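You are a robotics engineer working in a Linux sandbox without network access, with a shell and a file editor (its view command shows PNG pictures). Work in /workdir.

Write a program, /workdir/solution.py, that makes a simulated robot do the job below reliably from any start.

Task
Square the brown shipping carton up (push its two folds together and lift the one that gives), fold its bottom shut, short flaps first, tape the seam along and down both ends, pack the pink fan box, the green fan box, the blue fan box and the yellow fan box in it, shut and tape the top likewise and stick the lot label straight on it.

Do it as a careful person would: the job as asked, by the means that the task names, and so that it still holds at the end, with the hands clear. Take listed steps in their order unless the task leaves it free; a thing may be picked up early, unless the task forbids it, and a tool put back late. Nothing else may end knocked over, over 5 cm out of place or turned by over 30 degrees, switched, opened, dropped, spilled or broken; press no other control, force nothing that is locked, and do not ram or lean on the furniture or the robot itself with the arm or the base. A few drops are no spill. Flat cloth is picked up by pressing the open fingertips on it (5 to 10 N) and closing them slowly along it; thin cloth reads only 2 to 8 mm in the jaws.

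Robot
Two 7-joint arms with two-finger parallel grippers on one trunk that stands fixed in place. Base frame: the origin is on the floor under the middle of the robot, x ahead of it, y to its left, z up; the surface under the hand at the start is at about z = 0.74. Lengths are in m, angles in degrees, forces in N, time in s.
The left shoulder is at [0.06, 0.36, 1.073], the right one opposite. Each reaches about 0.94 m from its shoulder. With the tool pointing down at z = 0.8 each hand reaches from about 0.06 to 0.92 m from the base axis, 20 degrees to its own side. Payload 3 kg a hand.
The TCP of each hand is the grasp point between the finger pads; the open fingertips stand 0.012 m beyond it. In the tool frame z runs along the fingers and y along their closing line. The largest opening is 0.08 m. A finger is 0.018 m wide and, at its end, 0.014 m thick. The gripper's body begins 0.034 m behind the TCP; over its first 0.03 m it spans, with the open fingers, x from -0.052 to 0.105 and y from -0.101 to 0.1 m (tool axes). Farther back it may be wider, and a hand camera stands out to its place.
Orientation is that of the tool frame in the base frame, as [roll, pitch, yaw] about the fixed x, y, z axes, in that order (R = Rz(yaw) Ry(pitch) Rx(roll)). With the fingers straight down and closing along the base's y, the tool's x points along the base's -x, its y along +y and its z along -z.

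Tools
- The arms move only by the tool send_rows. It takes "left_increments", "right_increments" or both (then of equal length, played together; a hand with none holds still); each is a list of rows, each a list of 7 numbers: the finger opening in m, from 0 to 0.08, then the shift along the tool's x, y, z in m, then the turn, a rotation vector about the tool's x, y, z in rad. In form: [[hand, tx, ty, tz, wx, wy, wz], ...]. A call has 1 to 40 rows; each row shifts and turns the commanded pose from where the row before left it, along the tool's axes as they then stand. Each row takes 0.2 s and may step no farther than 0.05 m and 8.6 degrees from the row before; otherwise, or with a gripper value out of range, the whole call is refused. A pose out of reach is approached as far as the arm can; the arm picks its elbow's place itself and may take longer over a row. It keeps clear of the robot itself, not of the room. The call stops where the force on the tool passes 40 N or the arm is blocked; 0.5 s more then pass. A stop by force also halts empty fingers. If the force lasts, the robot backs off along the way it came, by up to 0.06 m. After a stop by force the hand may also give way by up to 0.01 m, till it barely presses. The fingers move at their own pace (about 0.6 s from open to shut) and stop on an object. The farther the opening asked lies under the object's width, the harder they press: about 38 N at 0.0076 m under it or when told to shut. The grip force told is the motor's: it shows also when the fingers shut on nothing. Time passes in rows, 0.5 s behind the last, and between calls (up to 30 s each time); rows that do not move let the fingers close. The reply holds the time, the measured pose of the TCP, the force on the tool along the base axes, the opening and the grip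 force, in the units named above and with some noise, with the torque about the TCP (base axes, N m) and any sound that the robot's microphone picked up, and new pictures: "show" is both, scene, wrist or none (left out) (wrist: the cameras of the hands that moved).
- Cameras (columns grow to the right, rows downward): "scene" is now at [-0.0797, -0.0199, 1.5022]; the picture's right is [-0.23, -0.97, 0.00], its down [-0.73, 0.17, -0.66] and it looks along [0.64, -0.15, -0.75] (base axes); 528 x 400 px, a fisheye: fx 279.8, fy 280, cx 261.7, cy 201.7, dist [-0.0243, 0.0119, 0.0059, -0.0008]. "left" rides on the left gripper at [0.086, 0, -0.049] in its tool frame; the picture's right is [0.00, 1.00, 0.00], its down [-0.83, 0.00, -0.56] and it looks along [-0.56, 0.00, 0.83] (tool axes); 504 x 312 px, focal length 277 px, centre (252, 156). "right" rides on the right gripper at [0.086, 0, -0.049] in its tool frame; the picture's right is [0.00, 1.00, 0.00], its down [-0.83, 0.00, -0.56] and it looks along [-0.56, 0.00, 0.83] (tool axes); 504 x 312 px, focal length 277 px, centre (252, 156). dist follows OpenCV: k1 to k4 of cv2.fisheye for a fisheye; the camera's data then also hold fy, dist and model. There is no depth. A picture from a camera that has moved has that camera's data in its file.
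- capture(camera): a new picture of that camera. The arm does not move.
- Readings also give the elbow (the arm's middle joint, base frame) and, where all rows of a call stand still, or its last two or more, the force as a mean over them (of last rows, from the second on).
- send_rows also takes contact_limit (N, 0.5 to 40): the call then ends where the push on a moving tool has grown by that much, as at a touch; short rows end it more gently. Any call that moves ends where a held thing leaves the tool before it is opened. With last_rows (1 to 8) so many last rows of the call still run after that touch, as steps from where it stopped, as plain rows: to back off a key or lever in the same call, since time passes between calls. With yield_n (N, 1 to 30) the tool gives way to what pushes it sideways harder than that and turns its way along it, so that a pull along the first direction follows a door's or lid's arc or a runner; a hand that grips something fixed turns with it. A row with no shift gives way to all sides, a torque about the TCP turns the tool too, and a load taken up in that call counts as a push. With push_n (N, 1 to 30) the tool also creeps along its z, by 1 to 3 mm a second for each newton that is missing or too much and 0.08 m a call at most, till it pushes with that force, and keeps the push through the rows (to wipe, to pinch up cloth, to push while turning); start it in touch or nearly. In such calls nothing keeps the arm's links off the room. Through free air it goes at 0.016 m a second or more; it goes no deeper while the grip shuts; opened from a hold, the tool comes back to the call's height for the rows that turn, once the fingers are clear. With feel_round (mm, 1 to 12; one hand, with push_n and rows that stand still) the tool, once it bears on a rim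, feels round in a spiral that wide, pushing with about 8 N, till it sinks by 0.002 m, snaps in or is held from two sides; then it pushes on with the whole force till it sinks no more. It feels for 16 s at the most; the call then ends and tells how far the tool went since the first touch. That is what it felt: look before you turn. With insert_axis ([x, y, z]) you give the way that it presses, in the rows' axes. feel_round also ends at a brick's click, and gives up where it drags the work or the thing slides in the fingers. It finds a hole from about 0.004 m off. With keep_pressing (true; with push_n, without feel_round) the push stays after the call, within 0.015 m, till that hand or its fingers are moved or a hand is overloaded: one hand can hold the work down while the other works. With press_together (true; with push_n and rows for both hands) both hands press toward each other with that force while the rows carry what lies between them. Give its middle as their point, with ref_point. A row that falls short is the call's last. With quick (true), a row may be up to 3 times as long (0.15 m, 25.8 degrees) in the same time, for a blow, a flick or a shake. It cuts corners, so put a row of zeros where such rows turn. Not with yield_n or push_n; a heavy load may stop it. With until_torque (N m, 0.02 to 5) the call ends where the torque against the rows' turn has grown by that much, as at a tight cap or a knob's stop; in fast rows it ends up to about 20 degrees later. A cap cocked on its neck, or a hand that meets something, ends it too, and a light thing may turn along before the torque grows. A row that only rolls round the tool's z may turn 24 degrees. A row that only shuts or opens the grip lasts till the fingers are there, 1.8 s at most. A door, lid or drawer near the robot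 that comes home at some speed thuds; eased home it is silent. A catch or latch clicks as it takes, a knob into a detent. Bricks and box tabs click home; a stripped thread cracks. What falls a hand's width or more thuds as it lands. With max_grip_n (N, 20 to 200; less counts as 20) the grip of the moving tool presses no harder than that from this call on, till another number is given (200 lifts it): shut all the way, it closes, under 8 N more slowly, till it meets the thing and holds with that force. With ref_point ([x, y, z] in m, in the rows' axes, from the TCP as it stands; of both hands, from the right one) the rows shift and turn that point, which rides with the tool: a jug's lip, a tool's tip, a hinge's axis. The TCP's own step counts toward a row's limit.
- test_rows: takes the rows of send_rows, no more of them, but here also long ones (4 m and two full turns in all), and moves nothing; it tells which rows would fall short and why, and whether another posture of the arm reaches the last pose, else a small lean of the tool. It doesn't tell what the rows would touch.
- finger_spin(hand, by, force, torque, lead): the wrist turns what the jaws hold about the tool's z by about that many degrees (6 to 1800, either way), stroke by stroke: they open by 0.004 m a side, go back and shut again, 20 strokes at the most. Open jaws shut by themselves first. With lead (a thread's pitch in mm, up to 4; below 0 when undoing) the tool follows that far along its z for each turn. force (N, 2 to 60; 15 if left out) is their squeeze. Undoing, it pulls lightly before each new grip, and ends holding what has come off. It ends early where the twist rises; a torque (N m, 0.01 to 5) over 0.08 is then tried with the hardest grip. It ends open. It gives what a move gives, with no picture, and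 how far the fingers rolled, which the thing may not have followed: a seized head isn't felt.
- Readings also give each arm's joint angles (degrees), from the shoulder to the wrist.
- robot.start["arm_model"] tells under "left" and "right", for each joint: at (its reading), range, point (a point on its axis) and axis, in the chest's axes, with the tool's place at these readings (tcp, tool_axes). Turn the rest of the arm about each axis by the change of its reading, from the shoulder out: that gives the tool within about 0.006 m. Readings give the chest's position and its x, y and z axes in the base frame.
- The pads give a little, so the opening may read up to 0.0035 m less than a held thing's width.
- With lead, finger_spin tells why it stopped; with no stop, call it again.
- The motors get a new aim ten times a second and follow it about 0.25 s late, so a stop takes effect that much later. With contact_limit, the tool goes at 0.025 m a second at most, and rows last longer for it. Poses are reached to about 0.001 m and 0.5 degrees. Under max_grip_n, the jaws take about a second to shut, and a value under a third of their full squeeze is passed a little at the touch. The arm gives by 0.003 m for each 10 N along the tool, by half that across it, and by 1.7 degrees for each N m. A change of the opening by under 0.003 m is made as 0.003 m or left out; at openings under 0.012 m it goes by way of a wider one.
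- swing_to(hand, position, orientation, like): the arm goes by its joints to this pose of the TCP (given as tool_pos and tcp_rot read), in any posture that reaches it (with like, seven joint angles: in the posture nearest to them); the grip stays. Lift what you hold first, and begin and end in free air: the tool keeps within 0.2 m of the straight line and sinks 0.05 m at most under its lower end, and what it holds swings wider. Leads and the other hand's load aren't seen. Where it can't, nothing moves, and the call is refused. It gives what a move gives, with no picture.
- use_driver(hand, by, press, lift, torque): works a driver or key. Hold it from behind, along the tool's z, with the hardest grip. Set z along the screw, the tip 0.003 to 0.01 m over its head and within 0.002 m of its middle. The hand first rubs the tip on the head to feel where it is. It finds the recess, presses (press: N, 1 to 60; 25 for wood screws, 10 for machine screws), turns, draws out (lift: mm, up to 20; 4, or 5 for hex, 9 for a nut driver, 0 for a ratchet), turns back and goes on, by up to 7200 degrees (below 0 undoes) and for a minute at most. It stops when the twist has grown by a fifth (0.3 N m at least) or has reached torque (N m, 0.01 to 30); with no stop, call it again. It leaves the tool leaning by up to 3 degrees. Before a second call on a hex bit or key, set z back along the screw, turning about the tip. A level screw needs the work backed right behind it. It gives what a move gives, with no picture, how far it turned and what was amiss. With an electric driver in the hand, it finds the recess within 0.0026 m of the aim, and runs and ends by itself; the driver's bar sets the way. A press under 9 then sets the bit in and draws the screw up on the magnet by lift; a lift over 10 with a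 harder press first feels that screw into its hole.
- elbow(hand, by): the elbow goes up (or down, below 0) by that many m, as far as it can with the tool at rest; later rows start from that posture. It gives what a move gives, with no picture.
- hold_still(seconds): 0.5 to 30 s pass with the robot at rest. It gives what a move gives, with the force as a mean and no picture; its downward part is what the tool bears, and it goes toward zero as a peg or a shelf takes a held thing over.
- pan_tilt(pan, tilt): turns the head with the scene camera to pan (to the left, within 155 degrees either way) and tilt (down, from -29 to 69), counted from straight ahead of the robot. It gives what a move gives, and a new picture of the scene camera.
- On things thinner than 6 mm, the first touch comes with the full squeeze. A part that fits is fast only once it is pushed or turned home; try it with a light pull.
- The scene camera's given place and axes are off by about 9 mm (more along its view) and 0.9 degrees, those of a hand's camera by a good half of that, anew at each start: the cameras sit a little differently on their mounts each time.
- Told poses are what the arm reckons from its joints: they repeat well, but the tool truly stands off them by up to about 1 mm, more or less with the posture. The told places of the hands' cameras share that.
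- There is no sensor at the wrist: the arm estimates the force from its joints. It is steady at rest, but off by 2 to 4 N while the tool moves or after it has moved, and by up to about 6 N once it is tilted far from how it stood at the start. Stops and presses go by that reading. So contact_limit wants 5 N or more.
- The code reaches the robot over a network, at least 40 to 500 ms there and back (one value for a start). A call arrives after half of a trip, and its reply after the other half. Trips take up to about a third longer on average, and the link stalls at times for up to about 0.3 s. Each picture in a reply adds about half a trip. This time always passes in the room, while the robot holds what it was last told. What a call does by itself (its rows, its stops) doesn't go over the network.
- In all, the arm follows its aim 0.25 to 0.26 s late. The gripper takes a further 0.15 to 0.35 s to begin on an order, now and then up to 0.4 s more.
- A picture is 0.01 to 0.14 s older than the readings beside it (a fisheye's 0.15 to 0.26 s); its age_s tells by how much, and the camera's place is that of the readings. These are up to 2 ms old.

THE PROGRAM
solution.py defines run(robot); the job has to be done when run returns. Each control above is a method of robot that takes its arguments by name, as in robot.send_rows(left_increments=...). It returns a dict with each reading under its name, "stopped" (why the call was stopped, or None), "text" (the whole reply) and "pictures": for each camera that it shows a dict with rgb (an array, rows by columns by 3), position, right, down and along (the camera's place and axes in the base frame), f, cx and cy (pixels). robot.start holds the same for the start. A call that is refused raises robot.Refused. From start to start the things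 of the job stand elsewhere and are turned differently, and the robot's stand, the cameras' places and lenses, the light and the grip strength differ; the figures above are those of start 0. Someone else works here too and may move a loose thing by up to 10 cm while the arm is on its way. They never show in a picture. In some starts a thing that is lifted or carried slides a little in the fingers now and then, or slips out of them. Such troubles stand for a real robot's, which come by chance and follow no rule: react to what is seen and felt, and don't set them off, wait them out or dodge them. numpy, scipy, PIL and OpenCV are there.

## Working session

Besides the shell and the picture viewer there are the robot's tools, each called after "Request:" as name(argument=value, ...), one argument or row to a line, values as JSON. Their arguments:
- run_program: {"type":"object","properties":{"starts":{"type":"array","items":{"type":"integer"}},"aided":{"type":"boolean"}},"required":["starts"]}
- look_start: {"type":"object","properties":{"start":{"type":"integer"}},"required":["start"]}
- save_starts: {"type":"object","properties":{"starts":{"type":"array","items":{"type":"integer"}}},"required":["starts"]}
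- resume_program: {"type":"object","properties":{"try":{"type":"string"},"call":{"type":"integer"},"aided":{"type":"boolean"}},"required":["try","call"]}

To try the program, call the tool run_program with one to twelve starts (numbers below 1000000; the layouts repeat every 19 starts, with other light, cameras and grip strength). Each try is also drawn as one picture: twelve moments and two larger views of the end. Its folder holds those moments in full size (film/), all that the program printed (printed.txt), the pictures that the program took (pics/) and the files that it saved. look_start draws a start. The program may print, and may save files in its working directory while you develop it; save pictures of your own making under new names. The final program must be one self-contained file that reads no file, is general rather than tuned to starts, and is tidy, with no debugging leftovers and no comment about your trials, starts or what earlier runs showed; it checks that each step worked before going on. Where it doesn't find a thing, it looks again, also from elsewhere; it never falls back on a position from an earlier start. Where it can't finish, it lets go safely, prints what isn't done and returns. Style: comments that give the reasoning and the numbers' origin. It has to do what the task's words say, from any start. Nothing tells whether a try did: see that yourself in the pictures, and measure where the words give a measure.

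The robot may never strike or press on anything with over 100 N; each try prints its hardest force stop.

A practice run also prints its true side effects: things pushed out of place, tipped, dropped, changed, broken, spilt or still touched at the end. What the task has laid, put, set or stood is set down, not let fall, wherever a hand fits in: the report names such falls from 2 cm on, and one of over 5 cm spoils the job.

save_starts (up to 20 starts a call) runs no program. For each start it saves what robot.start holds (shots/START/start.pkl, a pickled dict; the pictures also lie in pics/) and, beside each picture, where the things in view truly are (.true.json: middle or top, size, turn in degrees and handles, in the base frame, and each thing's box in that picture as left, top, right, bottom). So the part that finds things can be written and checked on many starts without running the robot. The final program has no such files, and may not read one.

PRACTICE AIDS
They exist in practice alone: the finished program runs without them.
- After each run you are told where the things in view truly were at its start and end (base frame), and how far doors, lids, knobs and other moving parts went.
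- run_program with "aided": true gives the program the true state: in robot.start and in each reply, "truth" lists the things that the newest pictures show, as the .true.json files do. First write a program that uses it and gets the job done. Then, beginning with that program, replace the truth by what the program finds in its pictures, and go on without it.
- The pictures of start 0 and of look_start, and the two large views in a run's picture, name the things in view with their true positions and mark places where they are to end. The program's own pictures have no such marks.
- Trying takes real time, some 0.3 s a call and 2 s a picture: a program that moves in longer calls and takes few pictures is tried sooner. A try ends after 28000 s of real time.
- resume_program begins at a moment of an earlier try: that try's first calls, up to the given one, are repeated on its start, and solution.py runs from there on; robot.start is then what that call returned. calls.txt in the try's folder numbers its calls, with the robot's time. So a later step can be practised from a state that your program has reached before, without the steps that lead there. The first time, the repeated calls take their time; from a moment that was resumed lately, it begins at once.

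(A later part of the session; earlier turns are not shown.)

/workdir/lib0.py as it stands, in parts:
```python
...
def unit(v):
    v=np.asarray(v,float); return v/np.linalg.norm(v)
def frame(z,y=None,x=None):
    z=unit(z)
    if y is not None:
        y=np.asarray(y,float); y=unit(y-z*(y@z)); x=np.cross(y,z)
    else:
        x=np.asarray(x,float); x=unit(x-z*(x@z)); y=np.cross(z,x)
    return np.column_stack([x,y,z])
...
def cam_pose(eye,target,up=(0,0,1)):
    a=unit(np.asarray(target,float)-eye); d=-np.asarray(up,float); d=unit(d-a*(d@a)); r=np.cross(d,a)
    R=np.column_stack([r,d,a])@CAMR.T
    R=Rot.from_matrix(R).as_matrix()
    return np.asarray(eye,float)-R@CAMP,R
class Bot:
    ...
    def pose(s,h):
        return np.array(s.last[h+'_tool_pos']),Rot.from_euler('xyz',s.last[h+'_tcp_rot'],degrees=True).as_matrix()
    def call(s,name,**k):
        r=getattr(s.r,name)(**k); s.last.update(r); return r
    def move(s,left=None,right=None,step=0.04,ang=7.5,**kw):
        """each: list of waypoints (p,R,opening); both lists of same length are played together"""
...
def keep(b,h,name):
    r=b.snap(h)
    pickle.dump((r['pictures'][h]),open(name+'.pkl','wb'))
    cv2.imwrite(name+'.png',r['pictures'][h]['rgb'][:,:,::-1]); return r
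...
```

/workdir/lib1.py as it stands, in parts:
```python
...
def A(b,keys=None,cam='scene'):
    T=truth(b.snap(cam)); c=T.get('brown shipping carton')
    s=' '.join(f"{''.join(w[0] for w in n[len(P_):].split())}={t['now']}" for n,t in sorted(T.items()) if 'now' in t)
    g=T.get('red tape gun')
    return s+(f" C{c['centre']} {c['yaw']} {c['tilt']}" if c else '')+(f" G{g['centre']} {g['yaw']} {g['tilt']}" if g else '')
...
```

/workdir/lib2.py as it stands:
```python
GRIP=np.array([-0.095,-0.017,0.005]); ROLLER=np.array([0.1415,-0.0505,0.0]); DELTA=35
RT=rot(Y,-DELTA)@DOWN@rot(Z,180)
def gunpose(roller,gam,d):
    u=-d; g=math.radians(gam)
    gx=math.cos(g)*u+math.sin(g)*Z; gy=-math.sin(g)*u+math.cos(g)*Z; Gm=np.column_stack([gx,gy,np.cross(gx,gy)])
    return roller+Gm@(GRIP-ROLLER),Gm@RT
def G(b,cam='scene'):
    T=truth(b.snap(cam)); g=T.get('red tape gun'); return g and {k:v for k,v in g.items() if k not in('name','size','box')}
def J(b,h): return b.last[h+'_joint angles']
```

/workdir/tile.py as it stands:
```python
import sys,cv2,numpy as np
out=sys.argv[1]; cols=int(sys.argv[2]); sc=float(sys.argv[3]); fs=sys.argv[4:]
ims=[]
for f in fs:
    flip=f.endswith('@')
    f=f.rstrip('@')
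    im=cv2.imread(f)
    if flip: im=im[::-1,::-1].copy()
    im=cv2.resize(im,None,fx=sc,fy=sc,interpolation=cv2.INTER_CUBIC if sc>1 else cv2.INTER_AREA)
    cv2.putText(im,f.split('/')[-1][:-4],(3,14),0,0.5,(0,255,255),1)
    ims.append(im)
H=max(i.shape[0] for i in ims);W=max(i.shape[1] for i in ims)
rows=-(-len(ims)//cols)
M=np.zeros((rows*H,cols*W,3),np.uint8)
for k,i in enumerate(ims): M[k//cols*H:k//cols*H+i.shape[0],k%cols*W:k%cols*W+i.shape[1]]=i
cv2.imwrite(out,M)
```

View /workdir/v/a.png

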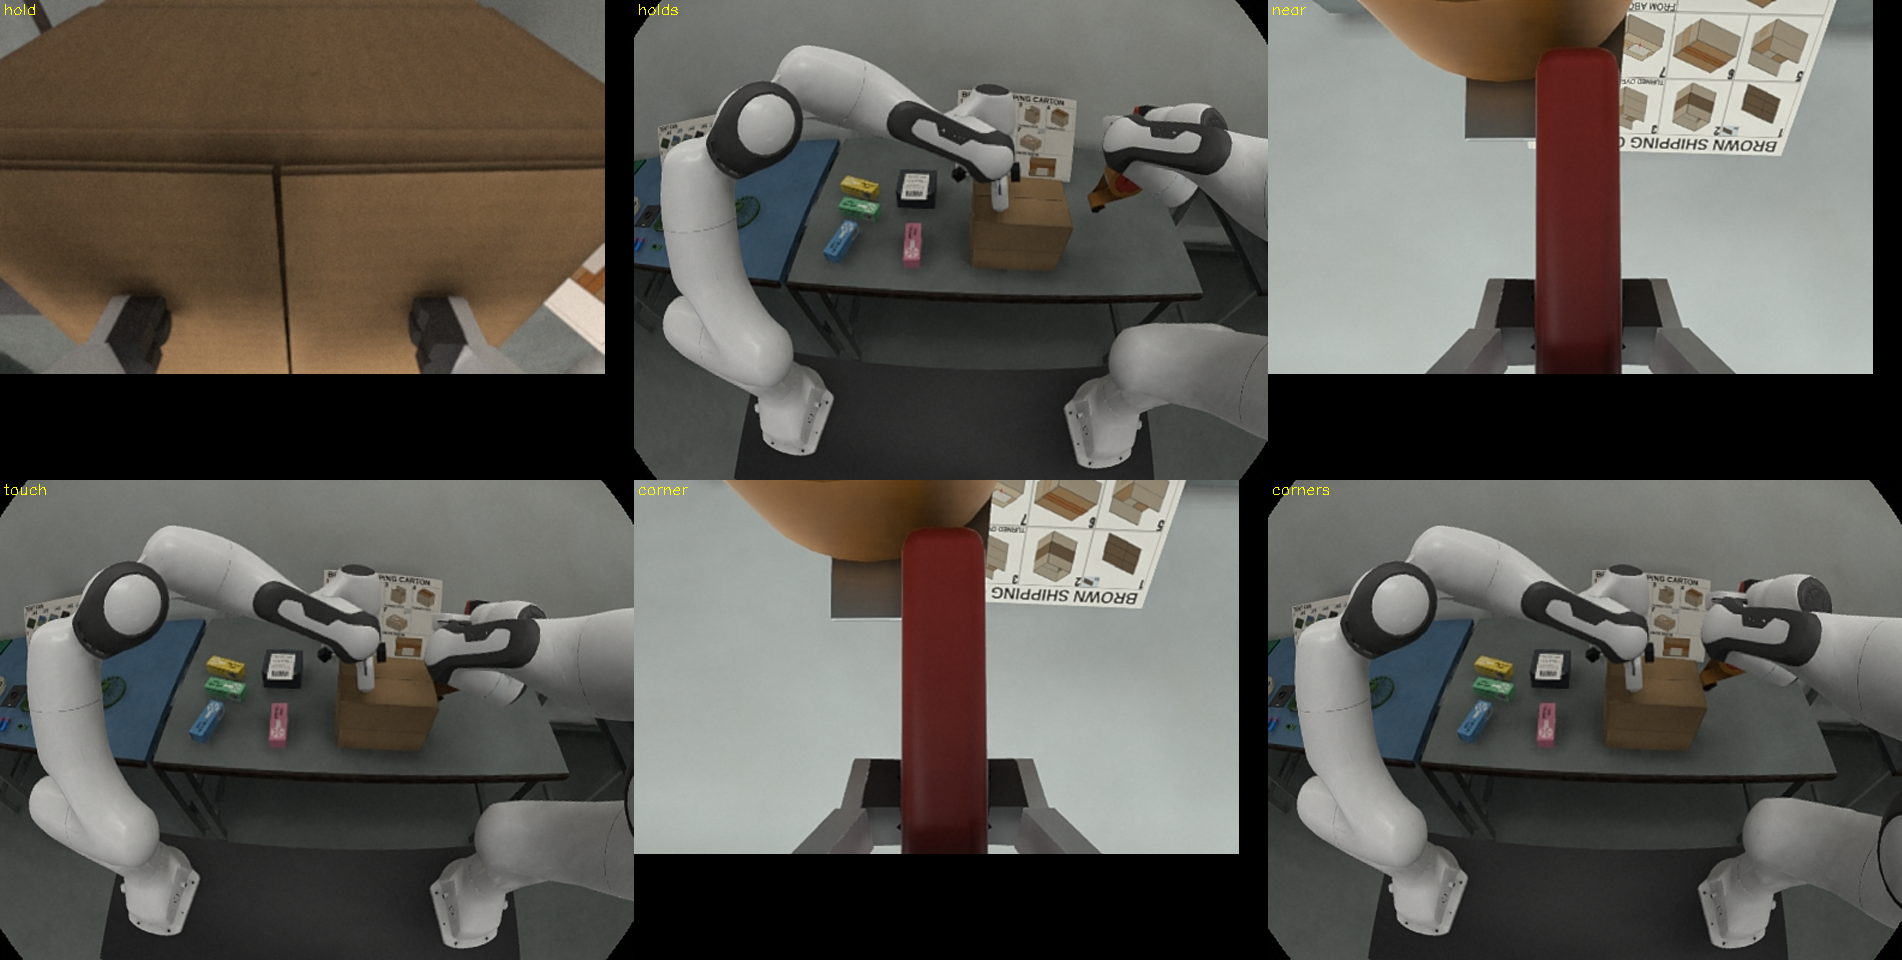

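View /workdir/runs/026_start4/film.png

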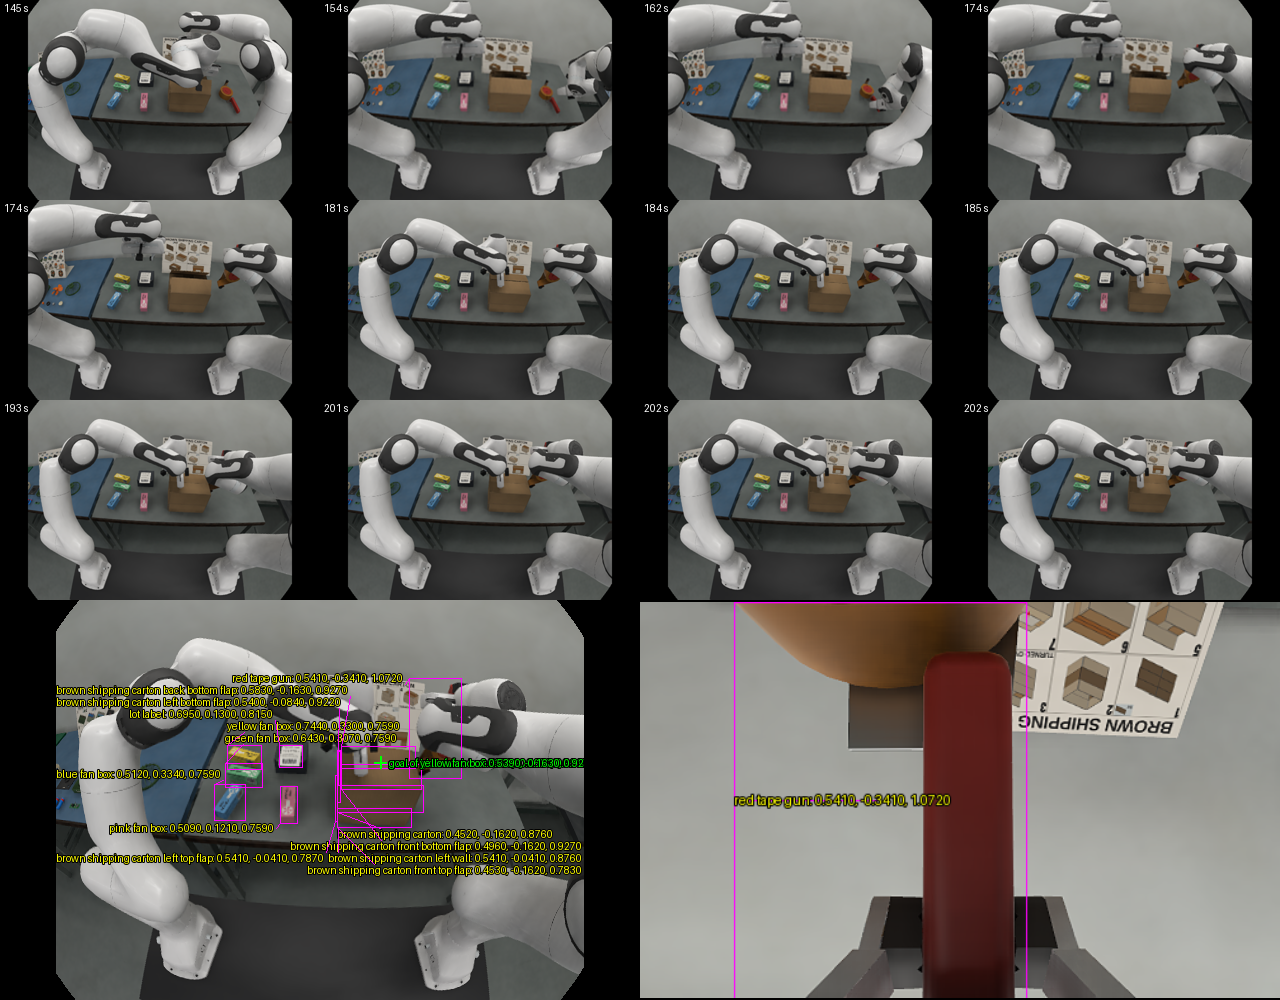

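```bash
cd /workdir && tail -4 runs/026_start4/calls.txt; cat >> lib2.py <<'EOF'
def FR(b,tag): 
    L=b.last; p,R=b.pose('right'); Gm=R@RT.T; print(tag,'roller',p-Gm@(GRIP-ROLLER),'F',L['right_contact_force'],'T',L['right_wrist_torque'],'o',L['right_opening'],'LF',L['left_contact_force'],[ (k,v) for k,v in L.items() if 'sound' in k or 'hear' in k])
def resume(b,h,p,R,o): b.cmd[h]=(p,R); b.open[h]=o
EOF
cat > e9.py <<'EOF'
def run(robot):
    b=Bot(robot)
    C=np.array([0.5395,-0.163,0.929]); d=unit([0.003,0.244,0])
    RH=frame(-Z*math.cos(.15)-d*math.sin(.15),x=d); tip=lambda h:(C+d*0.06+Z*h-RH@[0,0,0.012],RH,0.08)
    W=lambda e,h,g:gunpose(C+d*e+Z*h,g,d)
    resume(b,'left',*tip(-0.003)); resume(b,'right',*W(-0.131,0,272),0)
    for e,h in ((-0.128,0.007),(-0.122,0.010),(-0.11,0.010),(-0.09,0.010),(-0.06,0.010),(-0.03,0.010)):
        b.move(right=W(e,h,272),step=0.004); FR(b,e)
    keep(b,'scene','s1')
    b.move(left=tip(0.03),step=0.006); FR(b,'left off'); print(A(b))
    p,R=cam_pose(C+[-0.0,0.22,0.16],C+[0,-0.05,0],up=(0,0,1))
    b.move(left=[(tip(0.05)[0]+Y*0.12,RH),(p,R)]); keep(b,'left','l1'); keep(b,'scene','s2'); print(A(b))
EOF
cat lib0.py lib1.py lib2.py e9.py > solution.py
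```

```text
91 200.3 s send_rows
92 200.7 s capture
93 201.2 s capture
94 201.8 s capture
```

Request:
resume_program(
  try="026_start4",
  call=94,
  aided=true,
)

```text
start 4: the program ran to its end; ended at 224 s after 13 calls; force stops 0; side effects: pk gun is still touched; picture: runs/027_start4/film.png
truly, at the start (base frame, m): brown shipping carton middle [0.545, -0.085, 0.742], turned -90.0 degrees; pink fan box middle [0.51, 0.115, 0.759], turned 0.0 degrees; brown shipping carton inside top [0.5, -0.085, 0.828], turned -90.0 degrees; green fan box middle [0.643, 0.307, 0.759], turned 76.0 degrees; blue fan box middle [0.512, 0.334, 0.759], turned 163.0 degrees; yellow fan box middle [0.744, 0.33, 0.759], turned -110.0 degrees; lot label middle [0.695, 0.13, 0.815], turned -90.0 degrees; brown shipping carton left wall middle [0.545, -0.05, 0.749], turned to 2.0 degrees (shut 90.0, open 0.0); brown shipping carton left bottom flap middle [0.455, -0.05, 0.749], turned to 0.0 degrees (shut 90.0, open 0.0); brown shipping carton front bottom flap middle [0.451, -0.085, 0.742], turned to 0.0 degrees (shut 90.0, open 0.0); brown shipping carton left top flap middle [0.635, -0.05, 0.749], turned to 0.0 degrees (shut 90.0, open 0.0); brown shipping carton back wall middle [0.545, -0.255, 0.752], turned to 178.0 degrees (shut 90.0, open 0.0); brown shipping carton front top flap middle [0.639, -0.085, 0.742], turned to 0.0 degrees (shut 90.0, open 0.0); brown shipping carton back bottom flap middle [0.451, -0.255, 0.752], turned to 0.0 degrees (shut 90.0, open 0.0); brown shipping carton back top flap middle [0.639, -0.255, 0.752], turned to 0.0 degrees (shut 90.0, open 0.0); label feeder middle [0.721, 0.13, 0.777], turned -90.0 degrees
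truly, at the end (base frame, m): brown shipping carton middle [0.452, -0.162, 0.876], turned -91.0 degrees; pink fan box middle [0.509, 0.121, 0.759], turned 3.0 degrees; brown shipping carton inside top [0.539, -0.163, 0.921], turned -91.0 degrees; blue fan box middle [0.512, 0.334, 0.759], turned 163.0 degrees; red tape gun middle [0.541, -0.239, 1.083], turned -45.0 degrees; brown shipping carton left bottom flap middle [0.54, -0.084, 0.922], turned to 91.1 degrees (shut 90.0, open 0.0); brown shipping carton left wall middle [0.54, -0.041, 0.876], turned to 89.9 degrees (shut 90.0, open 0.0); brown shipping carton front bottom flap middle [0.495, -0.162, 0.927], turned to 90.4 degrees (shut 90.0, open 0.0); brown shipping carton back bottom flap middle [0.583, -0.163, 0.927], turned to 90.1 degrees (shut 90.0, open 0.0); brown shipping carton left top flap middle [0.54, -0.041, 0.787], turned to 0.0 degrees (shut 90.0, open 0.0); brown shipping carton back wall middle [0.626, -0.164, 0.876], turned to 90.1 degrees (shut 90.0, open 0.0); brown shipping carton front top flap middle [0.453, -0.162, 0.783], turned to 1.4 degrees (shut 90.0, open 0.0); label feeder middle [0.721, 0.13, 0.777], turned -90.0 degrees
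truly, parts that move: brown shipping carton left wall turns from 90 (shut) to 0 (open) degrees: 2 at the start, 2 to 89.9 on the way, 89.9 at the end; brown shipping carton left bottom flap turns from 90 (shut) to 0 (open) degrees: 0 at the start, 0 to 91.1 on the way, 91.1 at the end; brown shipping carton front bottom flap turns from 90 (shut) to 0 (open) degrees: 0 at the start, 0 to 90.4 on the way, 90.4 at the end; brown shipping carton left top flap turns from 90 (shut) to 0 (open) degrees: 0 at the start, 0 to 0 on the way, 0 at the end; brown shipping carton back wall turns from 90 (shut) to 0 (open) degrees: 178 at the start, 90.1 to 178 on the way, 90.1 at the end; brown shipping carton front top flap turns from 90 (shut) to 0 (open) degrees: 0 at the start, 0 to 1.4 on the way, 1.4 at the end; brown shipping carton back bottom flap turns from 90 (shut) to 0 (open) degrees: 0 at the start, 0 to 90.2 on the way, 90.1 at the end; brown shipping carton back top flap turns from 90 (shut) to 0 (open) degrees: 0 at the start, 0 to 0.5 on the way, 0.2 at the end
-0.128 roller [ 0.5368 -0.2896  0.9361] F [0.2, -1.1, -4.3] T [0.43, 0.21, 0.08] o 0.0221 LF [0.7, -0.2, 11.3] []
-0.122 roller [ 0.5374 -0.2857  0.9398] F [-1.0, -2.9, -4.1] T [0.42, 0.06, 0.22] o 0.0221 LF [0.4, 0.1, 11.0] []
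-0.11 roller [ 0.5378 -0.2732  0.9416] F [-2.0, -2.5, 1.3] T [0.59, -0.05, 0.19] o 0.0221 LF [0.7, -0.1, 10.8] [('heard', 'rip')]
-0.09 roller [ 0.5378 -0.2514  0.9416] F [-1.0, -1.1, 1.7] T [0.34, 0.12, 0.14] o 0.0221 LF [0.2, 0.8, 11.2] [('heard', 'rip')]
-0.06 roller [ 0.5375 -0.2218  0.9417] F [-1.9, -1.0, 2.6] T [0.32, -0.04, -0.01] o 0.0221 LF [0.3, 0.3, 11.1] [('heard', 'rip, rip')]
-0.03 roller [ 0.5376 -0.1923  0.9415] F [-1.4, -1.8, 2.7] T [0.3, -0.04, 0.15] o 0.0221 LF [0.0, 0.8, 11.2] [('heard', 'rip')]
left off roller [ 0.5374 -0.1919  0.9415] F [-1.2, -2.2, 3.0] T [0.32, -0.08, 0.15] o 0.0221 LF [-0.6, 1.1, -1.0] [('heard', 'rip')]
bbf=90.1 btf=-0.0 bw=90.1 fbf=90.4 lbf=91.1 ltf=0.0 lw=89.9 rw=89.9 C[0.452, -0.162, 0.876] -91.0 90 G[0.541, -0.239, 1.084] -48.0 91
STOP None ['left hand out of reach, approached as far as the arm can: row 23 (row 23: joint 2, 5 at its end (1 is at the shoulder); short by 0.002 m and 4.0 degrees)']
bbf=90.1 btf=0.2 bw=90.1 fbf=90.4 ftf=1.4 lbf=91.1 ltf=0.0 lw=89.9 rtf=-0.0 rw=89.9 C[0.452, -0.162, 0.876] -91.0 90 G[0.541, -0.239, 1.083] -45.0 92
```

```bash
cd /workdir && R=runs/027_start4; python3 tile.py v/a.png 3 1.2 $R/s1.png $R/l1.png $R/s2.png; tail -5 $R/calls.txt
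```

```text
103 216.1 s capture
104 222.0 s send_rows
105 222.5 s capture
106 223.0 s capture
107 223.6 s capture
```

View /workdir/v/a.png

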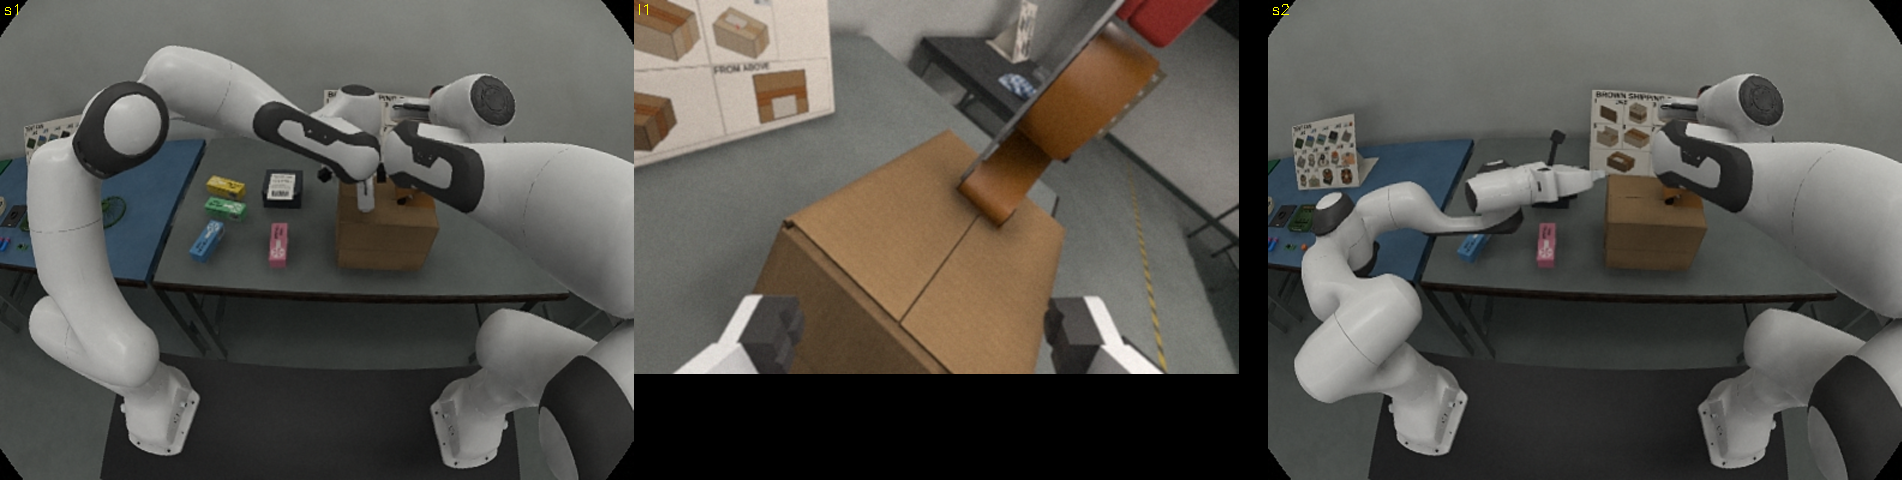

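```bash
cd /workdir && sed -i "s/r=getattr(s.r,name)(\*\*k); s.last.update(r); return r/r=getattr(s.r,name)(**k); s.last.pop('heard',None); s.last.update(r); return r/" lib0.py && cat > e10.py <<'EOF'
def run(robot):
    b=Bot(robot)
    C=np.array([0.5395,-0.163,0.929]); d=unit([0.003,0.244,0])
    W=lambda e,h,g:gunpose(C+d*e+Z*h,g,d)
    resume(b,'right',*W(-0.03,0.010,272),0)
    p,R=cam_pose(C+[0.0,0.45,0.05],C+[0,0.1,-0.05],up=(0,0,-1))
    p,R=C+[0.0,0.45,0.0],frame([0,-0.4,-1],x=[0,1,0])
    b.move(left=[(C+[0,0.25,0.05],None),(p,R)]); keep(b,'left','l0'); print(J(b,'left'))
    for e,h,g in ((0.03,0.0105,285),(0.08,0.0105,300),(0.115,0.0105,315),(0.123,0.0105,318),(0.129,0.008,320),(0.133,0.003,320),(0.134,-0.005,320),(0.134,-0.02,320),(0.134,-0.04,320),(0.134,-0.07,320)):
        b.move(right=W(e,h,g),step=0.005,ang=3); FR(b,(e,h,g))
        if h in(0.003,-0.02,-0.07): print(A(b,cam='left'))
    keep(b,'left','l1'); keep(b,'scene','s1')
    for g in (312,306,302,298,294,290):
        b.move(right=W(0.135,-0.07,g),step=0.005,ang=2); FR(b,g); print(A(b,cam='left'))
    keep(b,'left','l2'); keep(b,'scene','s2')
EOF
cat lib0.py lib1.py lib2.py e10.py > solution.py
```

```text
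(no output)
```

Request:
resume_program(
  try="027_start4",
  call=103,
  aided=true,
)

```text
start 4: the program ran to its end; ended at 265 s after 31 calls; force stops 1, the hardest at 47 N; side effects: pk gun is still touched; picture: runs/028_start4/film.png
truly, at the start (base frame, m): brown shipping carton middle [0.545, -0.085, 0.742], turned -90.0 degrees; pink fan box middle [0.51, 0.115, 0.759], turned 0.0 degrees; brown shipping carton inside top [0.5, -0.085, 0.828], turned -90.0 degrees; green fan box middle [0.643, 0.307, 0.759], turned 76.0 degrees; blue fan box middle [0.512, 0.334, 0.759], turned 163.0 degrees; yellow fan box middle [0.744, 0.33, 0.759], turned -110.0 degrees; lot label middle [0.695, 0.13, 0.815], turned -90.0 degrees; brown shipping carton left wall middle [0.545, -0.05, 0.749], turned to 2.0 degrees (shut 90.0, open 0.0); brown shipping carton left bottom flap middle [0.455, -0.05, 0.749], turned to 0.0 degrees (shut 90.0, open 0.0); brown shipping carton front bottom flap middle [0.451, -0.085, 0.742], turned to 0.0 degrees (shut 90.0, open 0.0); brown shipping carton left top flap middle [0.635, -0.05, 0.749], turned to 0.0 degrees (shut 90.0, open 0.0); brown shipping carton back wall middle [0.545, -0.255, 0.752], turned to 178.0 degrees (shut 90.0, open 0.0); brown shipping carton front top flap middle [0.639, -0.085, 0.742], turned to 0.0 degrees (shut 90.0, open 0.0); brown shipping carton back bottom flap middle [0.451, -0.255, 0.752], turned to 0.0 degrees (shut 90.0, open 0.0); brown shipping carton back top flap middle [0.639, -0.255, 0.752], turned to 0.0 degrees (shut 90.0, open 0.0); label feeder middle [0.721, 0.13, 0.777], turned -90.0 degrees
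truly, at the end (base frame, m): brown shipping carton middle [0.452, -0.195, 0.876], turned -90.0 degrees; pink fan box middle [0.509, 0.121, 0.759], turned 3.0 degrees; brown shipping carton inside top [0.539, -0.195, 0.921], turned -90.0 degrees; green fan box middle [0.643, 0.307, 0.759], turned 76.0 degrees; blue fan box middle [0.512, 0.334, 0.759], turned 163.0 degrees; yellow fan box middle [0.744, 0.33, 0.759], turned -110.0 degrees; lot label middle [0.695, 0.13, 0.815], turned -90.0 degrees; red tape gun middle [0.544, -0.026, 1.009], turned -86.0 degrees; brown shipping carton left wall middle [0.539, -0.073, 0.876], turned to 89.9 degrees (shut 90.0, open 0.0); brown shipping carton front bottom flap middle [0.495, -0.195, 0.927], turned to 90.3 degrees (shut 90.0, open 0.0); brown shipping carton back bottom flap middle [0.582, -0.195, 0.927], turned to 90.1 degrees (shut 90.0, open 0.0); label feeder middle [0.721, 0.13, 0.777], turned -90.0 degrees; brown shipping carton back wall middle [0.626, -0.195, 0.876], turned to 90.1 degrees (shut 90.0, open 0.0); brown shipping carton left top flap middle [0.539, -0.073, 0.787], turned to 0.0 degrees (shut 90.0, open 0.0); brown shipping carton front top flap middle [0.453, -0.195, 0.783], turned to 1.2 degrees (shut 90.0, open 0.0); brown shipping carton back top flap middle [0.625, -0.195, 0.783], turned to 0.3 degrees (shut 90.0, open 0.0)
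truly, parts that move: brown shipping carton left wall turns from 90 (shut) to 0 (open) degrees: 2 at the start, 2 to 89.9 on the way, 89.9 at the end; brown shipping carton left bottom flap turns from 90 (shut) to 0 (open) degrees: 0 at the start, 0 to 91.1 on the way, 91.1 at the end; brown shipping carton front bottom flap turns from 90 (shut) to 0 (open) degrees: 0 at the start, 0 to 90.4 on the way, 90.3 at the end; brown shipping carton left top flap turns from 90 (shut) to 0 (open) degrees: 0 at the start, 0 to 0 on the way, 0 at the end; brown shipping carton back wall turns from 90 (shut) to 0 (open) degrees: 178 at the start, 90.1 to 178 on the way, 90.1 at the end; brown shipping carton front top flap turns from 90 (shut) to 0 (open) degrees: 0 at the start, 0 to 1.6 on the way, 1.2 at the end; brown shipping carton back bottom flap turns from 90 (shut) to 0 (open) degrees: 0 at the start, 0 to 90.2 on the way, 90.1 at the end; brown shipping carton back top flap turns from 90 (shut) to 0 (open) degrees: 0 at the start, 0 to 0.3 on the way, 0.3 at the end
ees)']
(0.134, -0.02, 320) roller [ 0.5399 -0.035   0.9387] F [0.0, -0.9, -4.0] T [0.75, 0.37, 0.04] o 0.0221 LF [1.4, 2.7, -1.4] []
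bbf=90.1 bw=90.1 fbf=90.3 ftf=1.3 lbf=91.1 ltf=0.0 lw=89.9 C[0.452, -0.162, 0.876] -91.0 90 G[0.544, 0.038, 1.069] -88.0 91
STOP None ['right hand out of reach, approached as far as the arm can: row 1 (row 1: the arm would meet the other arm; short by 0.005 m and 0.0 degrees)']
(0.134, -0.04, 320) roller [ 0.5399 -0.035   0.9387] F [0.0, -0.9, -4.0] T [0.74, 0.36, 0.04] o 0.0221 LF [1.4, 2.8, -1.4] []
STOP None ['right hand out of reach, approached as far as the arm can: row 1 (row 1: the arm would meet the other arm; short by 0.005 m and 0.0 degrees)']
(0.134, -0.07, 320) roller [ 0.5399 -0.035   0.9387] F [0.0, -0.9, -4.0] T [0.75, 0.36, 0.05] o 0.0221 LF [1.4, 2.7, -1.5] []
bbf=90.1 bw=90.1 fbf=90.3 ftf=1.3 lbf=91.1 ltf=0.0 lw=89.9 C[0.452, -0.162, 0.876] -91.0 90 G[0.544, 0.038, 1.069] -88.0 91
STOP stopped in row 7 (right hand): the force on the tool passed its limit at 47 N (the readings are from after the stop); the commanded pose is now the measured one []
312 roller [ 0.5418 -0.0279  0.9273] F [0.4, -1.2, -3.8] T [0.74, 0.34, -0.04] o 0.0221 LF [0.6, 2.7, -1.5] []
bbf=90.1 bw=90.1 fbf=90.3 ltf=0.0 lw=89.9 C[0.452, -0.177, 0.876] -91.0 90 G[0.542, 0.045, 1.057] -86.0 92
306 roller [ 0.5399 -0.0287  0.8598] F [-1.0, -0.3, -5.0] T [0.45, 0.3, 0.02] o 0.0221 LF [0.1, 2.8, -1.5] []
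bbf=90.1 btf=0.3 bw=90.1 fbf=90.3 ftf=1.3 ltf=0.0 lw=89.9 C[0.452, -0.177, 0.876] -91.0 90 G[0.544, 0.015, 1.003] -88.0 91
302 roller [ 0.5408 -0.0276  0.8594] F [-0.2, -1.2, -3.7] T [0.56, 0.21, 0.01] o 0.0221 LF [0.2, 2.8, -1.5] []
bbf=90.1 btf=0.3 bw=90.1 fbf=90.3 ftf=1.3 ltf=0.0 lw=89.9 C[0.452, -0.177, 0.876] -91.0 90 G[0.544, 0.005, 1.005] -87.0 91
298 roller [ 0.541  -0.0278  0.8589] F [0.0, -0.7, -4.3] T [0.78, 0.31, 0.02] o 0.0221 LF [0.2, 2.8, -1.5] []
bbf=90.1 btf=0.3 bw=90.1 fbf=90.3 ftf=1.3 ltf=0.0 lw=89.9 C[0.452, -0.182, 0.876] -90.0 90 G[0.544, -0.005, 1.007] -87.0 91
294 roller [ 0.5398 -0.028   0.8591] F [-1.0, 1.0, -3.5] T [0.54, 0.14, -0.03] o 0.0221 LF [0.5, 2.0, -1.2] []
bbf=90.1 btf=0.3 bw=90.1 fbf=90.3 ftf=1.2 ltf=0.0 lw=89.9 C[0.452, -0.188, 0.876] -90.0 90 G[0.543, -0.016, 1.008] -87.0 91
290 roller [ 0.5408 -0.0279  0.8594] F [-1.0, 0.7, -4.6] T [0.48, 0.1, -0.03] o 0.0221 LF [0.5, 1.9, -1.2] []
bbf=90.1 btf=0.3 bw=90.1 fbf=90.3 ftf=1.2 ltf=0.0 lw=89.9 C[0.452, -0.195, 0.876] -90.0 90 G[0.544, -0.026, 1.009] -86.0 91
```

```bash
cd /workdir && R=runs/028_start4; head -20 $R/printed.txt | cut -c1-220; python3 tile.py v/a.png 3 1.2 $R/l0.png@ $R/l1.png@ $R/s1.png $R/l2.png@ $R/s2.png
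```

```text
[-36.5, 2.9, 40.4, 139.7, 31.0, 40.7, -110.3]
(0.03, 0.0105, 285) roller [ 0.538  -0.1325  0.9413] F [-0.9, -0.7, 0.2] T [0.22, 0.03, 0.07] o 0.0221 LF [1.9, 2.7, -1.8] [('heard', 'rip, rip, rip')]
(0.08, 0.0105, 300) roller [ 0.5381 -0.083   0.9412] F [0.9, -0.3, -1.4] T [0.29, 0.23, 0.07] o 0.0221 LF [-0.2, 2.1, -1.9] [('heard', 'rip, rip')]
(0.115, 0.0105, 315) roller [ 0.539  -0.0466  0.9409] F [-0.3, -0.2, 0.2] T [0.05, 0.09, 0.0] o 0.0218 LF [1.2, 2.7, -1.5] [('heard', 'rip, rip')]
(0.123, 0.0105, 318) roller [ 0.5395 -0.0367  0.9377] F [0.1, -1.1, -4.7] T [0.6, 0.14, 0.01] o 0.0221 LF [1.5, 2.6, -1.2] []
STOP None ['right hand out of reach, approached as far as the arm can: row 3 (row 3: the arm would meet the other arm; short by 0.005 m and 1.0 degrees)']
(0.129, 0.008, 320) roller [ 0.5383 -0.0348  0.9381] F [-0.6, -0.3, -4.3] T [0.7, 0.13, 0.03] o 0.0221 LF [1.5, 2.8, -1.4] []
STOP None ['right hand out of reach, approached as far as the arm can: row 1 (row 1: the arm would meet the other arm; short by 0.004 m and 0.0 degrees)']
(0.133, 0.003, 320) roller [ 0.5398 -0.035   0.9386] F [0.0, -0.9, -4.0] T [0.74, 0.35, 0.04] o 0.0221 LF [1.5, 2.7, -1.4] []
bbf=90.1 bw=90.1 fbf=90.3 ftf=1.3 lbf=91.1 ltf=0.0 lw=89.9 C[0.452, -0.162, 0.876] -91.0 90 G[0.544, 0.038, 1.069] -88.0 91
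STOP None ['right hand out of reach, approached as far as the arm can: row 1 (row 1: the arm would meet the other arm; short by 0.005 m and 0.0 degrees)']
(0.134, -0.005, 320) roller [ 0.5399 -0.035   0.9387] F [0.0, -0.9, -4.1] T [0.74, 0.35, 0.04] o 0.0221 LF [1.5, 2.8, -1.5] []
STOP None ['right hand out of reach, approached as far as the arm can: row 1 (row 1: the arm would meet the other arm; short by 0.005 m and 0.0 degrees)']
(0.134, -0.02, 320) roller [ 0.5399 -0.035   0.9387] F [0.0, -0.9, -4.0] T [0.75, 0.37, 0.04] o 0.0221 LF [1.4, 2.7, -1.4] []
bbf=90.1 bw=90.1 fbf=90.3 ftf=1.3 lbf=91.1 ltf=0.0 lw=89.9 C[0.452, -0.162, 0.876] -91.0 90 G[0.544, 0.038, 1.069] -88.0 91
STOP None ['right hand out of reach, approached as far as the arm can: row 1 (row 1: the arm would meet the other arm; short by 0.005 m and 0.0 degrees)']
(0.134, -0.04, 320) roller [ 0.5399 -0.035   0.9387] F [0.0, -0.9, -4.0] T [0.74, 0.36, 0.04] o 0.0221 LF [1.4, 2.8, -1.4] []
STOP None ['right hand out of reach, approached as far as the arm can: row 1 (row 1: the arm would meet the other arm; short by 0.005 m and 0.0 degrees)']
(0.134, -0.07, 320) roller [ 0.5399 -0.035   0.9387] F [0.0, -0.9, -4.0] T [0.75, 0.36, 0.05] o 0.0221 LF [1.4, 2.7, -1.5] []
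bbf=90.1 bw=90.1 fbf=90.3 ftf=1.3 lbf=91.1 ltf=0.0 lw=89.9 C[0.452, -0.162, 0.876] -91.0 90 G[0.544, 0.038, 1.069] -88.0 91
```

View /workdir/v/a.png

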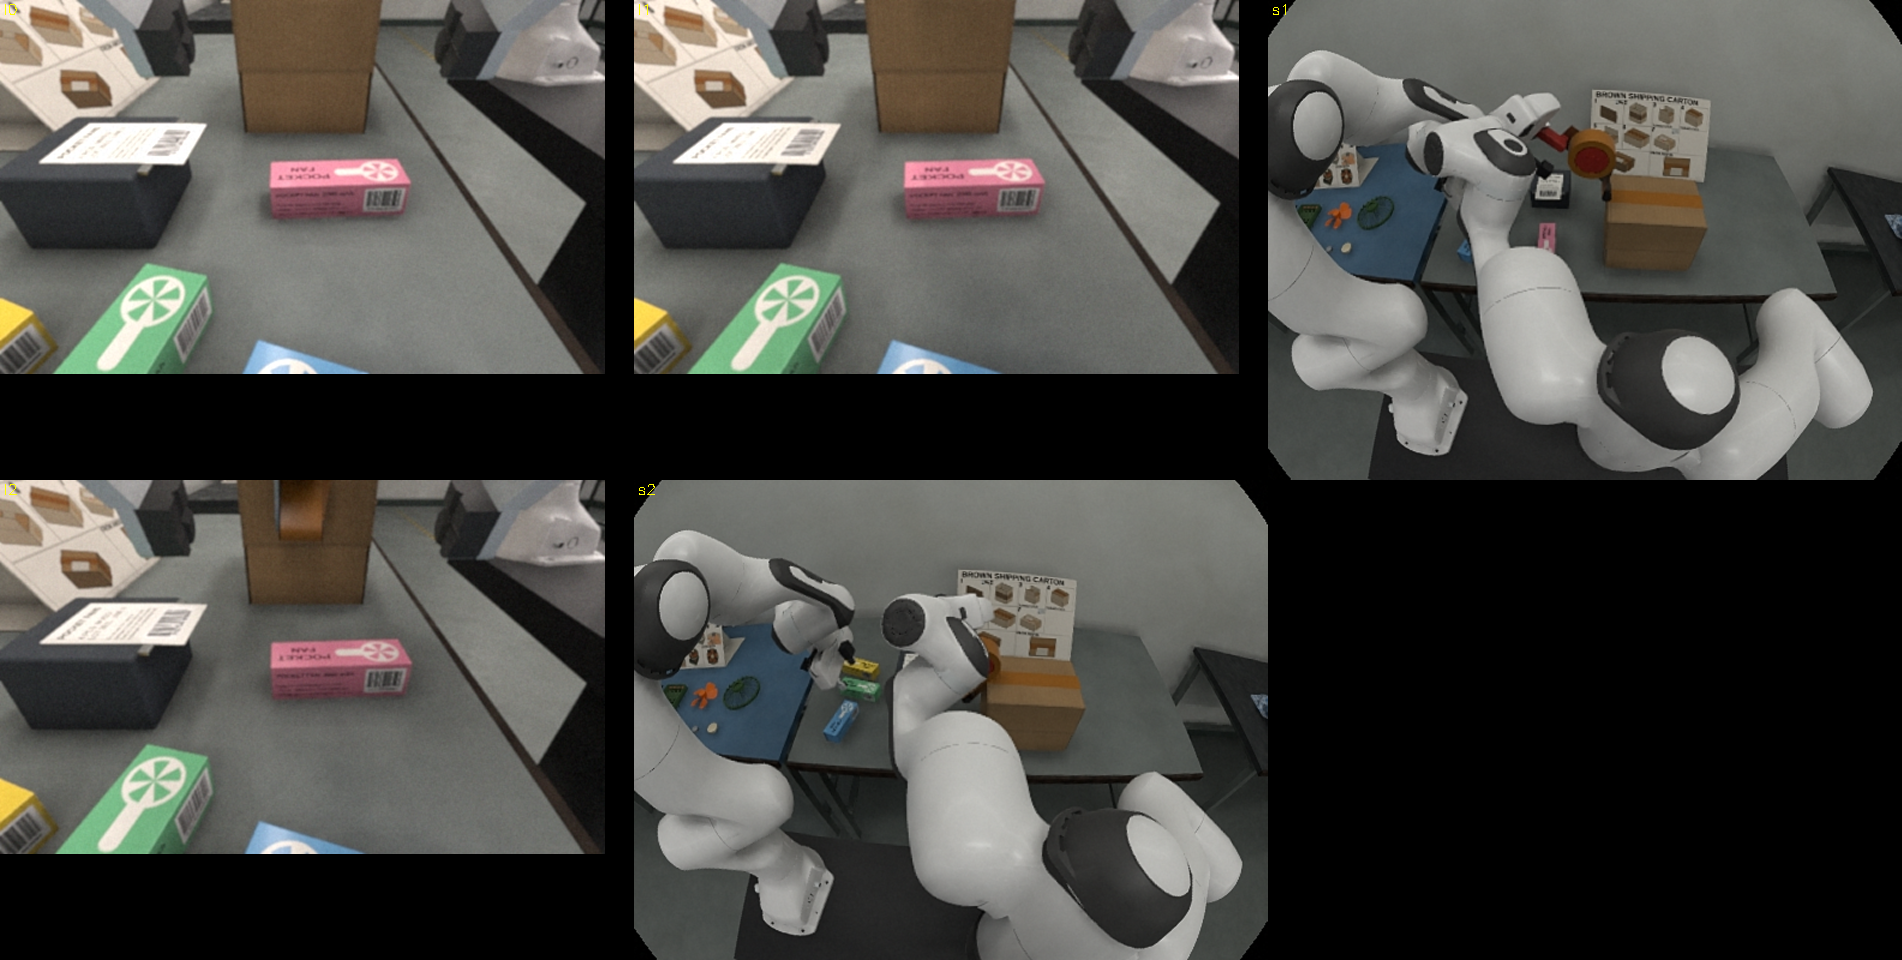

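```bash
cd /workdir && cat > e10.py <<'EOF'
def run(robot):
    b=Bot(robot)
    C=np.array([0.5395,-0.163,0.929]); d=unit([0.003,0.244,0])
    W=lambda e,h,g:gunpose(C+d*e+Z*h,g,d)
    resume(b,'right',*W(-0.03,0.010,272),0)
    p,R=C+[0.0,0.55,-0.03],frame([0,-1,-1],x=[0,1,0])
    b.move(left=[(C+[0,0.25,0.05],None),(p,R)]); print(J(b,'left'))
    for e,h,g in ((0.03,0.0105,285),(0.08,0.0105,300),(0.115,0.0105,315),(0.123,0.0105,318),(0.129,0.008,320),(0.133,0.003,320),(0.134,-0.005,320),(0.134,-0.02,320),(0.134,-0.04,320),(0.134,-0.07,320)):
        r=b.move(right=W(e,h,g),step=0.005,ang=3); FR(b,(e,h,g))
        if h in(0.003,-0.02,-0.07): print(A(b,cam='left')[-90:])
    keep(b,'left','l1'); keep(b,'scene','s1')
    for g in (312,306,302,298,294):
        b.move(right=W(0.135,-0.07,g),step=0.005,ang=2); FR(b,g); print(A(b,cam='left')[-90:])
    keep(b,'left','l2'); keep(b,'scene','s2')
    b.move(right=W(0.18,-0.07,294),step=0.005,ang=2); FR(b,'away'); keep(b,'left','l3')
    b.move(right=W(0.2,0.1,280),step=0.01); FR(b,'away'); keep(b,'left','l4'); keep(b,'scene','s4')
EOF
cat lib0.py lib1.py lib2.py e10.py > solution.py
```

```text
(no output)
```

Request:
resume_program(
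  try="027_start4",
  call=103,
  aided=true,
)

```text
start 4: the program ran to its end; ended at 274 s after 33 calls; force stops 0; side effects: pk gun is still touched; picture: runs/029_start4/film.png
truly, at the start (base frame, m): brown shipping carton middle [0.545, -0.085, 0.742], turned -90.0 degrees; pink fan box middle [0.51, 0.115, 0.759], turned 0.0 degrees; brown shipping carton inside top [0.5, -0.085, 0.828], turned -90.0 degrees; green fan box middle [0.643, 0.307, 0.759], turned 76.0 degrees; blue fan box middle [0.512, 0.334, 0.759], turned 163.0 degrees; yellow fan box middle [0.744, 0.33, 0.759], turned -110.0 degrees; lot label middle [0.695, 0.13, 0.815], turned -90.0 degrees; brown shipping carton left wall middle [0.545, -0.05, 0.749], turned to 2.0 degrees (shut 90.0, open 0.0); brown shipping carton left bottom flap middle [0.455, -0.05, 0.749], turned to 0.0 degrees (shut 90.0, open 0.0); brown shipping carton front bottom flap middle [0.451, -0.085, 0.742], turned to 0.0 degrees (shut 90.0, open 0.0); brown shipping carton left top flap middle [0.635, -0.05, 0.749], turned to 0.0 degrees (shut 90.0, open 0.0); brown shipping carton back wall middle [0.545, -0.255, 0.752], turned to 178.0 degrees (shut 90.0, open 0.0); brown shipping carton front top flap middle [0.639, -0.085, 0.742], turned to 0.0 degrees (shut 90.0, open 0.0); brown shipping carton back bottom flap middle [0.451, -0.255, 0.752], turned to 0.0 degrees (shut 90.0, open 0.0); brown shipping carton back top flap middle [0.639, -0.255, 0.752], turned to 0.0 degrees (shut 90.0, open 0.0); label feeder middle [0.721, 0.13, 0.777], turned -90.0 degrees
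truly, at the end (base frame, m): brown shipping carton middle [0.452, -0.188, 0.876], turned -90.0 degrees; pink fan box middle [0.509, 0.121, 0.759], turned 3.0 degrees; green fan box middle [0.643, 0.307, 0.759], turned 76.0 degrees; blue fan box middle [0.512, 0.334, 0.759], turned 163.0 degrees; yellow fan box middle [0.744, 0.33, 0.759], turned -110.0 degrees; lot label middle [0.695, 0.13, 0.815], turned -90.0 degrees; red tape gun middle [0.544, 0.012, 1.179], turned -82.0 degrees; label feeder middle [0.721, 0.13, 0.777], turned -90.0 degrees; brown shipping carton left wall middle [0.538, -0.065, 0.876], turned to 89.9 degrees (shut 90.0, open 0.0); brown shipping carton back bottom flap middle [0.582, -0.187, 0.927], turned to 90.1 degrees (shut 90.0, open 0.0); brown shipping carton front bottom flap middle [0.495, -0.188, 0.927], turned to 90.3 degrees (shut 90.0, open 0.0)
truly, parts that move: brown shipping carton left wall turns from 90 (shut) to 0 (open) degrees: 2 at the start, 2 to 89.9 on the way, 89.9 at the end; brown shipping carton left bottom flap turns from 90 (shut) to 0 (open) degrees: 0 at the start, 0 to 91.1 on the way, 90.8 at the end; brown shipping carton front bottom flap turns from 90 (shut) to 0 (open) degrees: 0 at the start, 0 to 90.4 on the way, 90.3 at the end; brown shipping carton left top flap turns from 90 (shut) to 0 (open) degrees: 0 at the start, 0 to 0 on the way, 0 at the end; brown shipping carton back wall turns from 90 (shut) to 0 (open) degrees: 178 at the start, 90.1 to 178 on the way, 90.1 at the end; brown shipping carton front top flap turns from 90 (shut) to 0 (open) degrees: 0 at the start, 0 to 1.6 on the way, 1.3 at the end; brown shipping carton back bottom flap turns from 90 (shut) to 0 (open) degrees: 0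 at the start, 0 to 90.1 on the way, 90.1 at the end; brown shipping carton back top flap turns from 90 (shut) to 0 (open) degrees: 0 at the start, 0 to 0.2 on the way, 0.2 at the end
89 -0.0477  0.9407] F [-1.1, -1.8, 0.0] T [0.24, 0.16, 0.0] o 0.0218 LF [1.4, 3.0, -1.1] [('heard', 'rip')]
(0.123, 0.0105, 318) roller [ 0.5392 -0.0366  0.9372] F [-1.3, -0.7, -2.5] T [0.62, 0.31, 0.1] o 0.0221 LF [1.5, 2.8, -1.1] []
(0.129, 0.008, 320) roller [ 0.5395 -0.0326  0.9367] F [-0.9, 0.1, -4.0] T [0.61, 0.09, 0.17] o 0.0221 LF [1.6, 2.9, -1.2] []
(0.133, 0.003, 320) roller [ 0.5399 -0.0296  0.9334] F [-0.1, -1.1, -3.7] T [0.66, 0.12, 0.2] o 0.0221 LF [1.5, 2.8, -1.1] []
 lbf=91.1 ltf=0.0 lw=89.9 C[0.452, -0.162, 0.876] -91.0 90 G[0.545, 0.045, 1.063] -88.0 91
(0.134, -0.005, 320) roller [ 0.5394 -0.0276  0.9248] F [-0.1, -0.4, -3.1] T [0.95, 0.24, 0.1] o 0.0221 LF [1.5, 2.8, -1.2] []
(0.134, -0.02, 320) roller [ 0.539  -0.0279  0.9098] F [-1.0, -0.1, -3.3] T [0.68, 0.25, 0.05] o 0.0221 LF [1.5, 2.8, -1.1] []
4 lbf=91.1 ltf=0.0 lw=89.9 C[0.452, -0.164, 0.876] -91.0 90 G[0.544, 0.046, 1.04] -88.0 91
(0.134, -0.04, 320) roller [ 0.5388 -0.0277  0.8898] F [-0.7, 0.0, -4.1] T [0.63, 0.18, 0.05] o 0.0221 LF [1.3, 2.6, -1.2] []
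(0.134, -0.07, 320) roller [ 0.5389 -0.0279  0.8606] F [-1.0, -1.6, -4.5] T [0.7, 0.11, 0.03] o 0.0221 LF [1.2, 2.7, -1.3] []
 lbf=91.1 ltf=0.0 lw=89.9 C[0.452, -0.164, 0.876] -91.0 90 G[0.544, 0.047, 0.991] -88.0 91
312 roller [ 0.5383 -0.026   0.8607] F [-0.4, -1.6, -4.9] T [0.66, 0.09, 0.05] o 0.0221 LF [2.2, 3.0, -1.4] []
0.3 ftf=1.4 ltf=0.0 lw=89.9 C[0.452, -0.164, 0.876] -91.0 90 G[0.543, 0.029, 1.0] -88.0 91
306 roller [ 0.5384 -0.0275  0.8613] F [-0.1, -0.1, -2.8] T [0.72, 0.29, 0.0] o 0.0221 LF [1.4, 2.7, -0.2] []
3 ftf=1.3 ltf=0.0 lw=89.9 C[0.452, -0.171, 0.876] -90.0 90 G[0.543, 0.014, 1.005] -88.0 91
302 roller [ 0.5389 -0.027   0.8612] F [0.1, -0.2, -4.3] T [0.78, 0.3, 0.0] o 0.0221 LF [1.9, 2.9, -0.1] []
 lbf=90.9 ltf=0.0 lw=89.9 C[0.452, -0.176, 0.876] -90.0 90 G[0.543, 0.004, 1.007] -88.0 91
298 roller [ 0.539  -0.0262  0.8606] F [-1.0, 1.2, -4.2] T [0.64, 0.07, -0.05] o 0.0221 LF [2.4, 3.1, 0.0] []
 ftf=1.3 ltf=0.0 lw=89.9 C[0.452, -0.182, 0.876] -90.0 90 G[0.543, -0.006, 1.009] -87.0 91
294 roller [ 0.5383 -0.0257  0.8609] F [0.0, 0.8, -3.7] T [0.74, 0.29, -0.04] o 0.0221 LF [2.3, 3.2, 0.0] []
3 ftf=1.3 ltf=0.0 lw=89.9 C[0.452, -0.188, 0.876] -90.0 90 G[0.542, -0.016, 1.01] -87.0 91
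away roller [0.5392 0.0187 0.8614] F [0.6, -1.3, -4.4] T [0.61, 0.14, 0.1] o 0.0221 LF [2.3, 3.1, 0.0] [('heard', 'snap')]
away roller [0.5405 0.038  1.0318] F [-0.7, -1.5, -5.0] T [0.37, 0.08, 0.1] o 0.0221 LF [2.3, 3.3, -0.3] []
```

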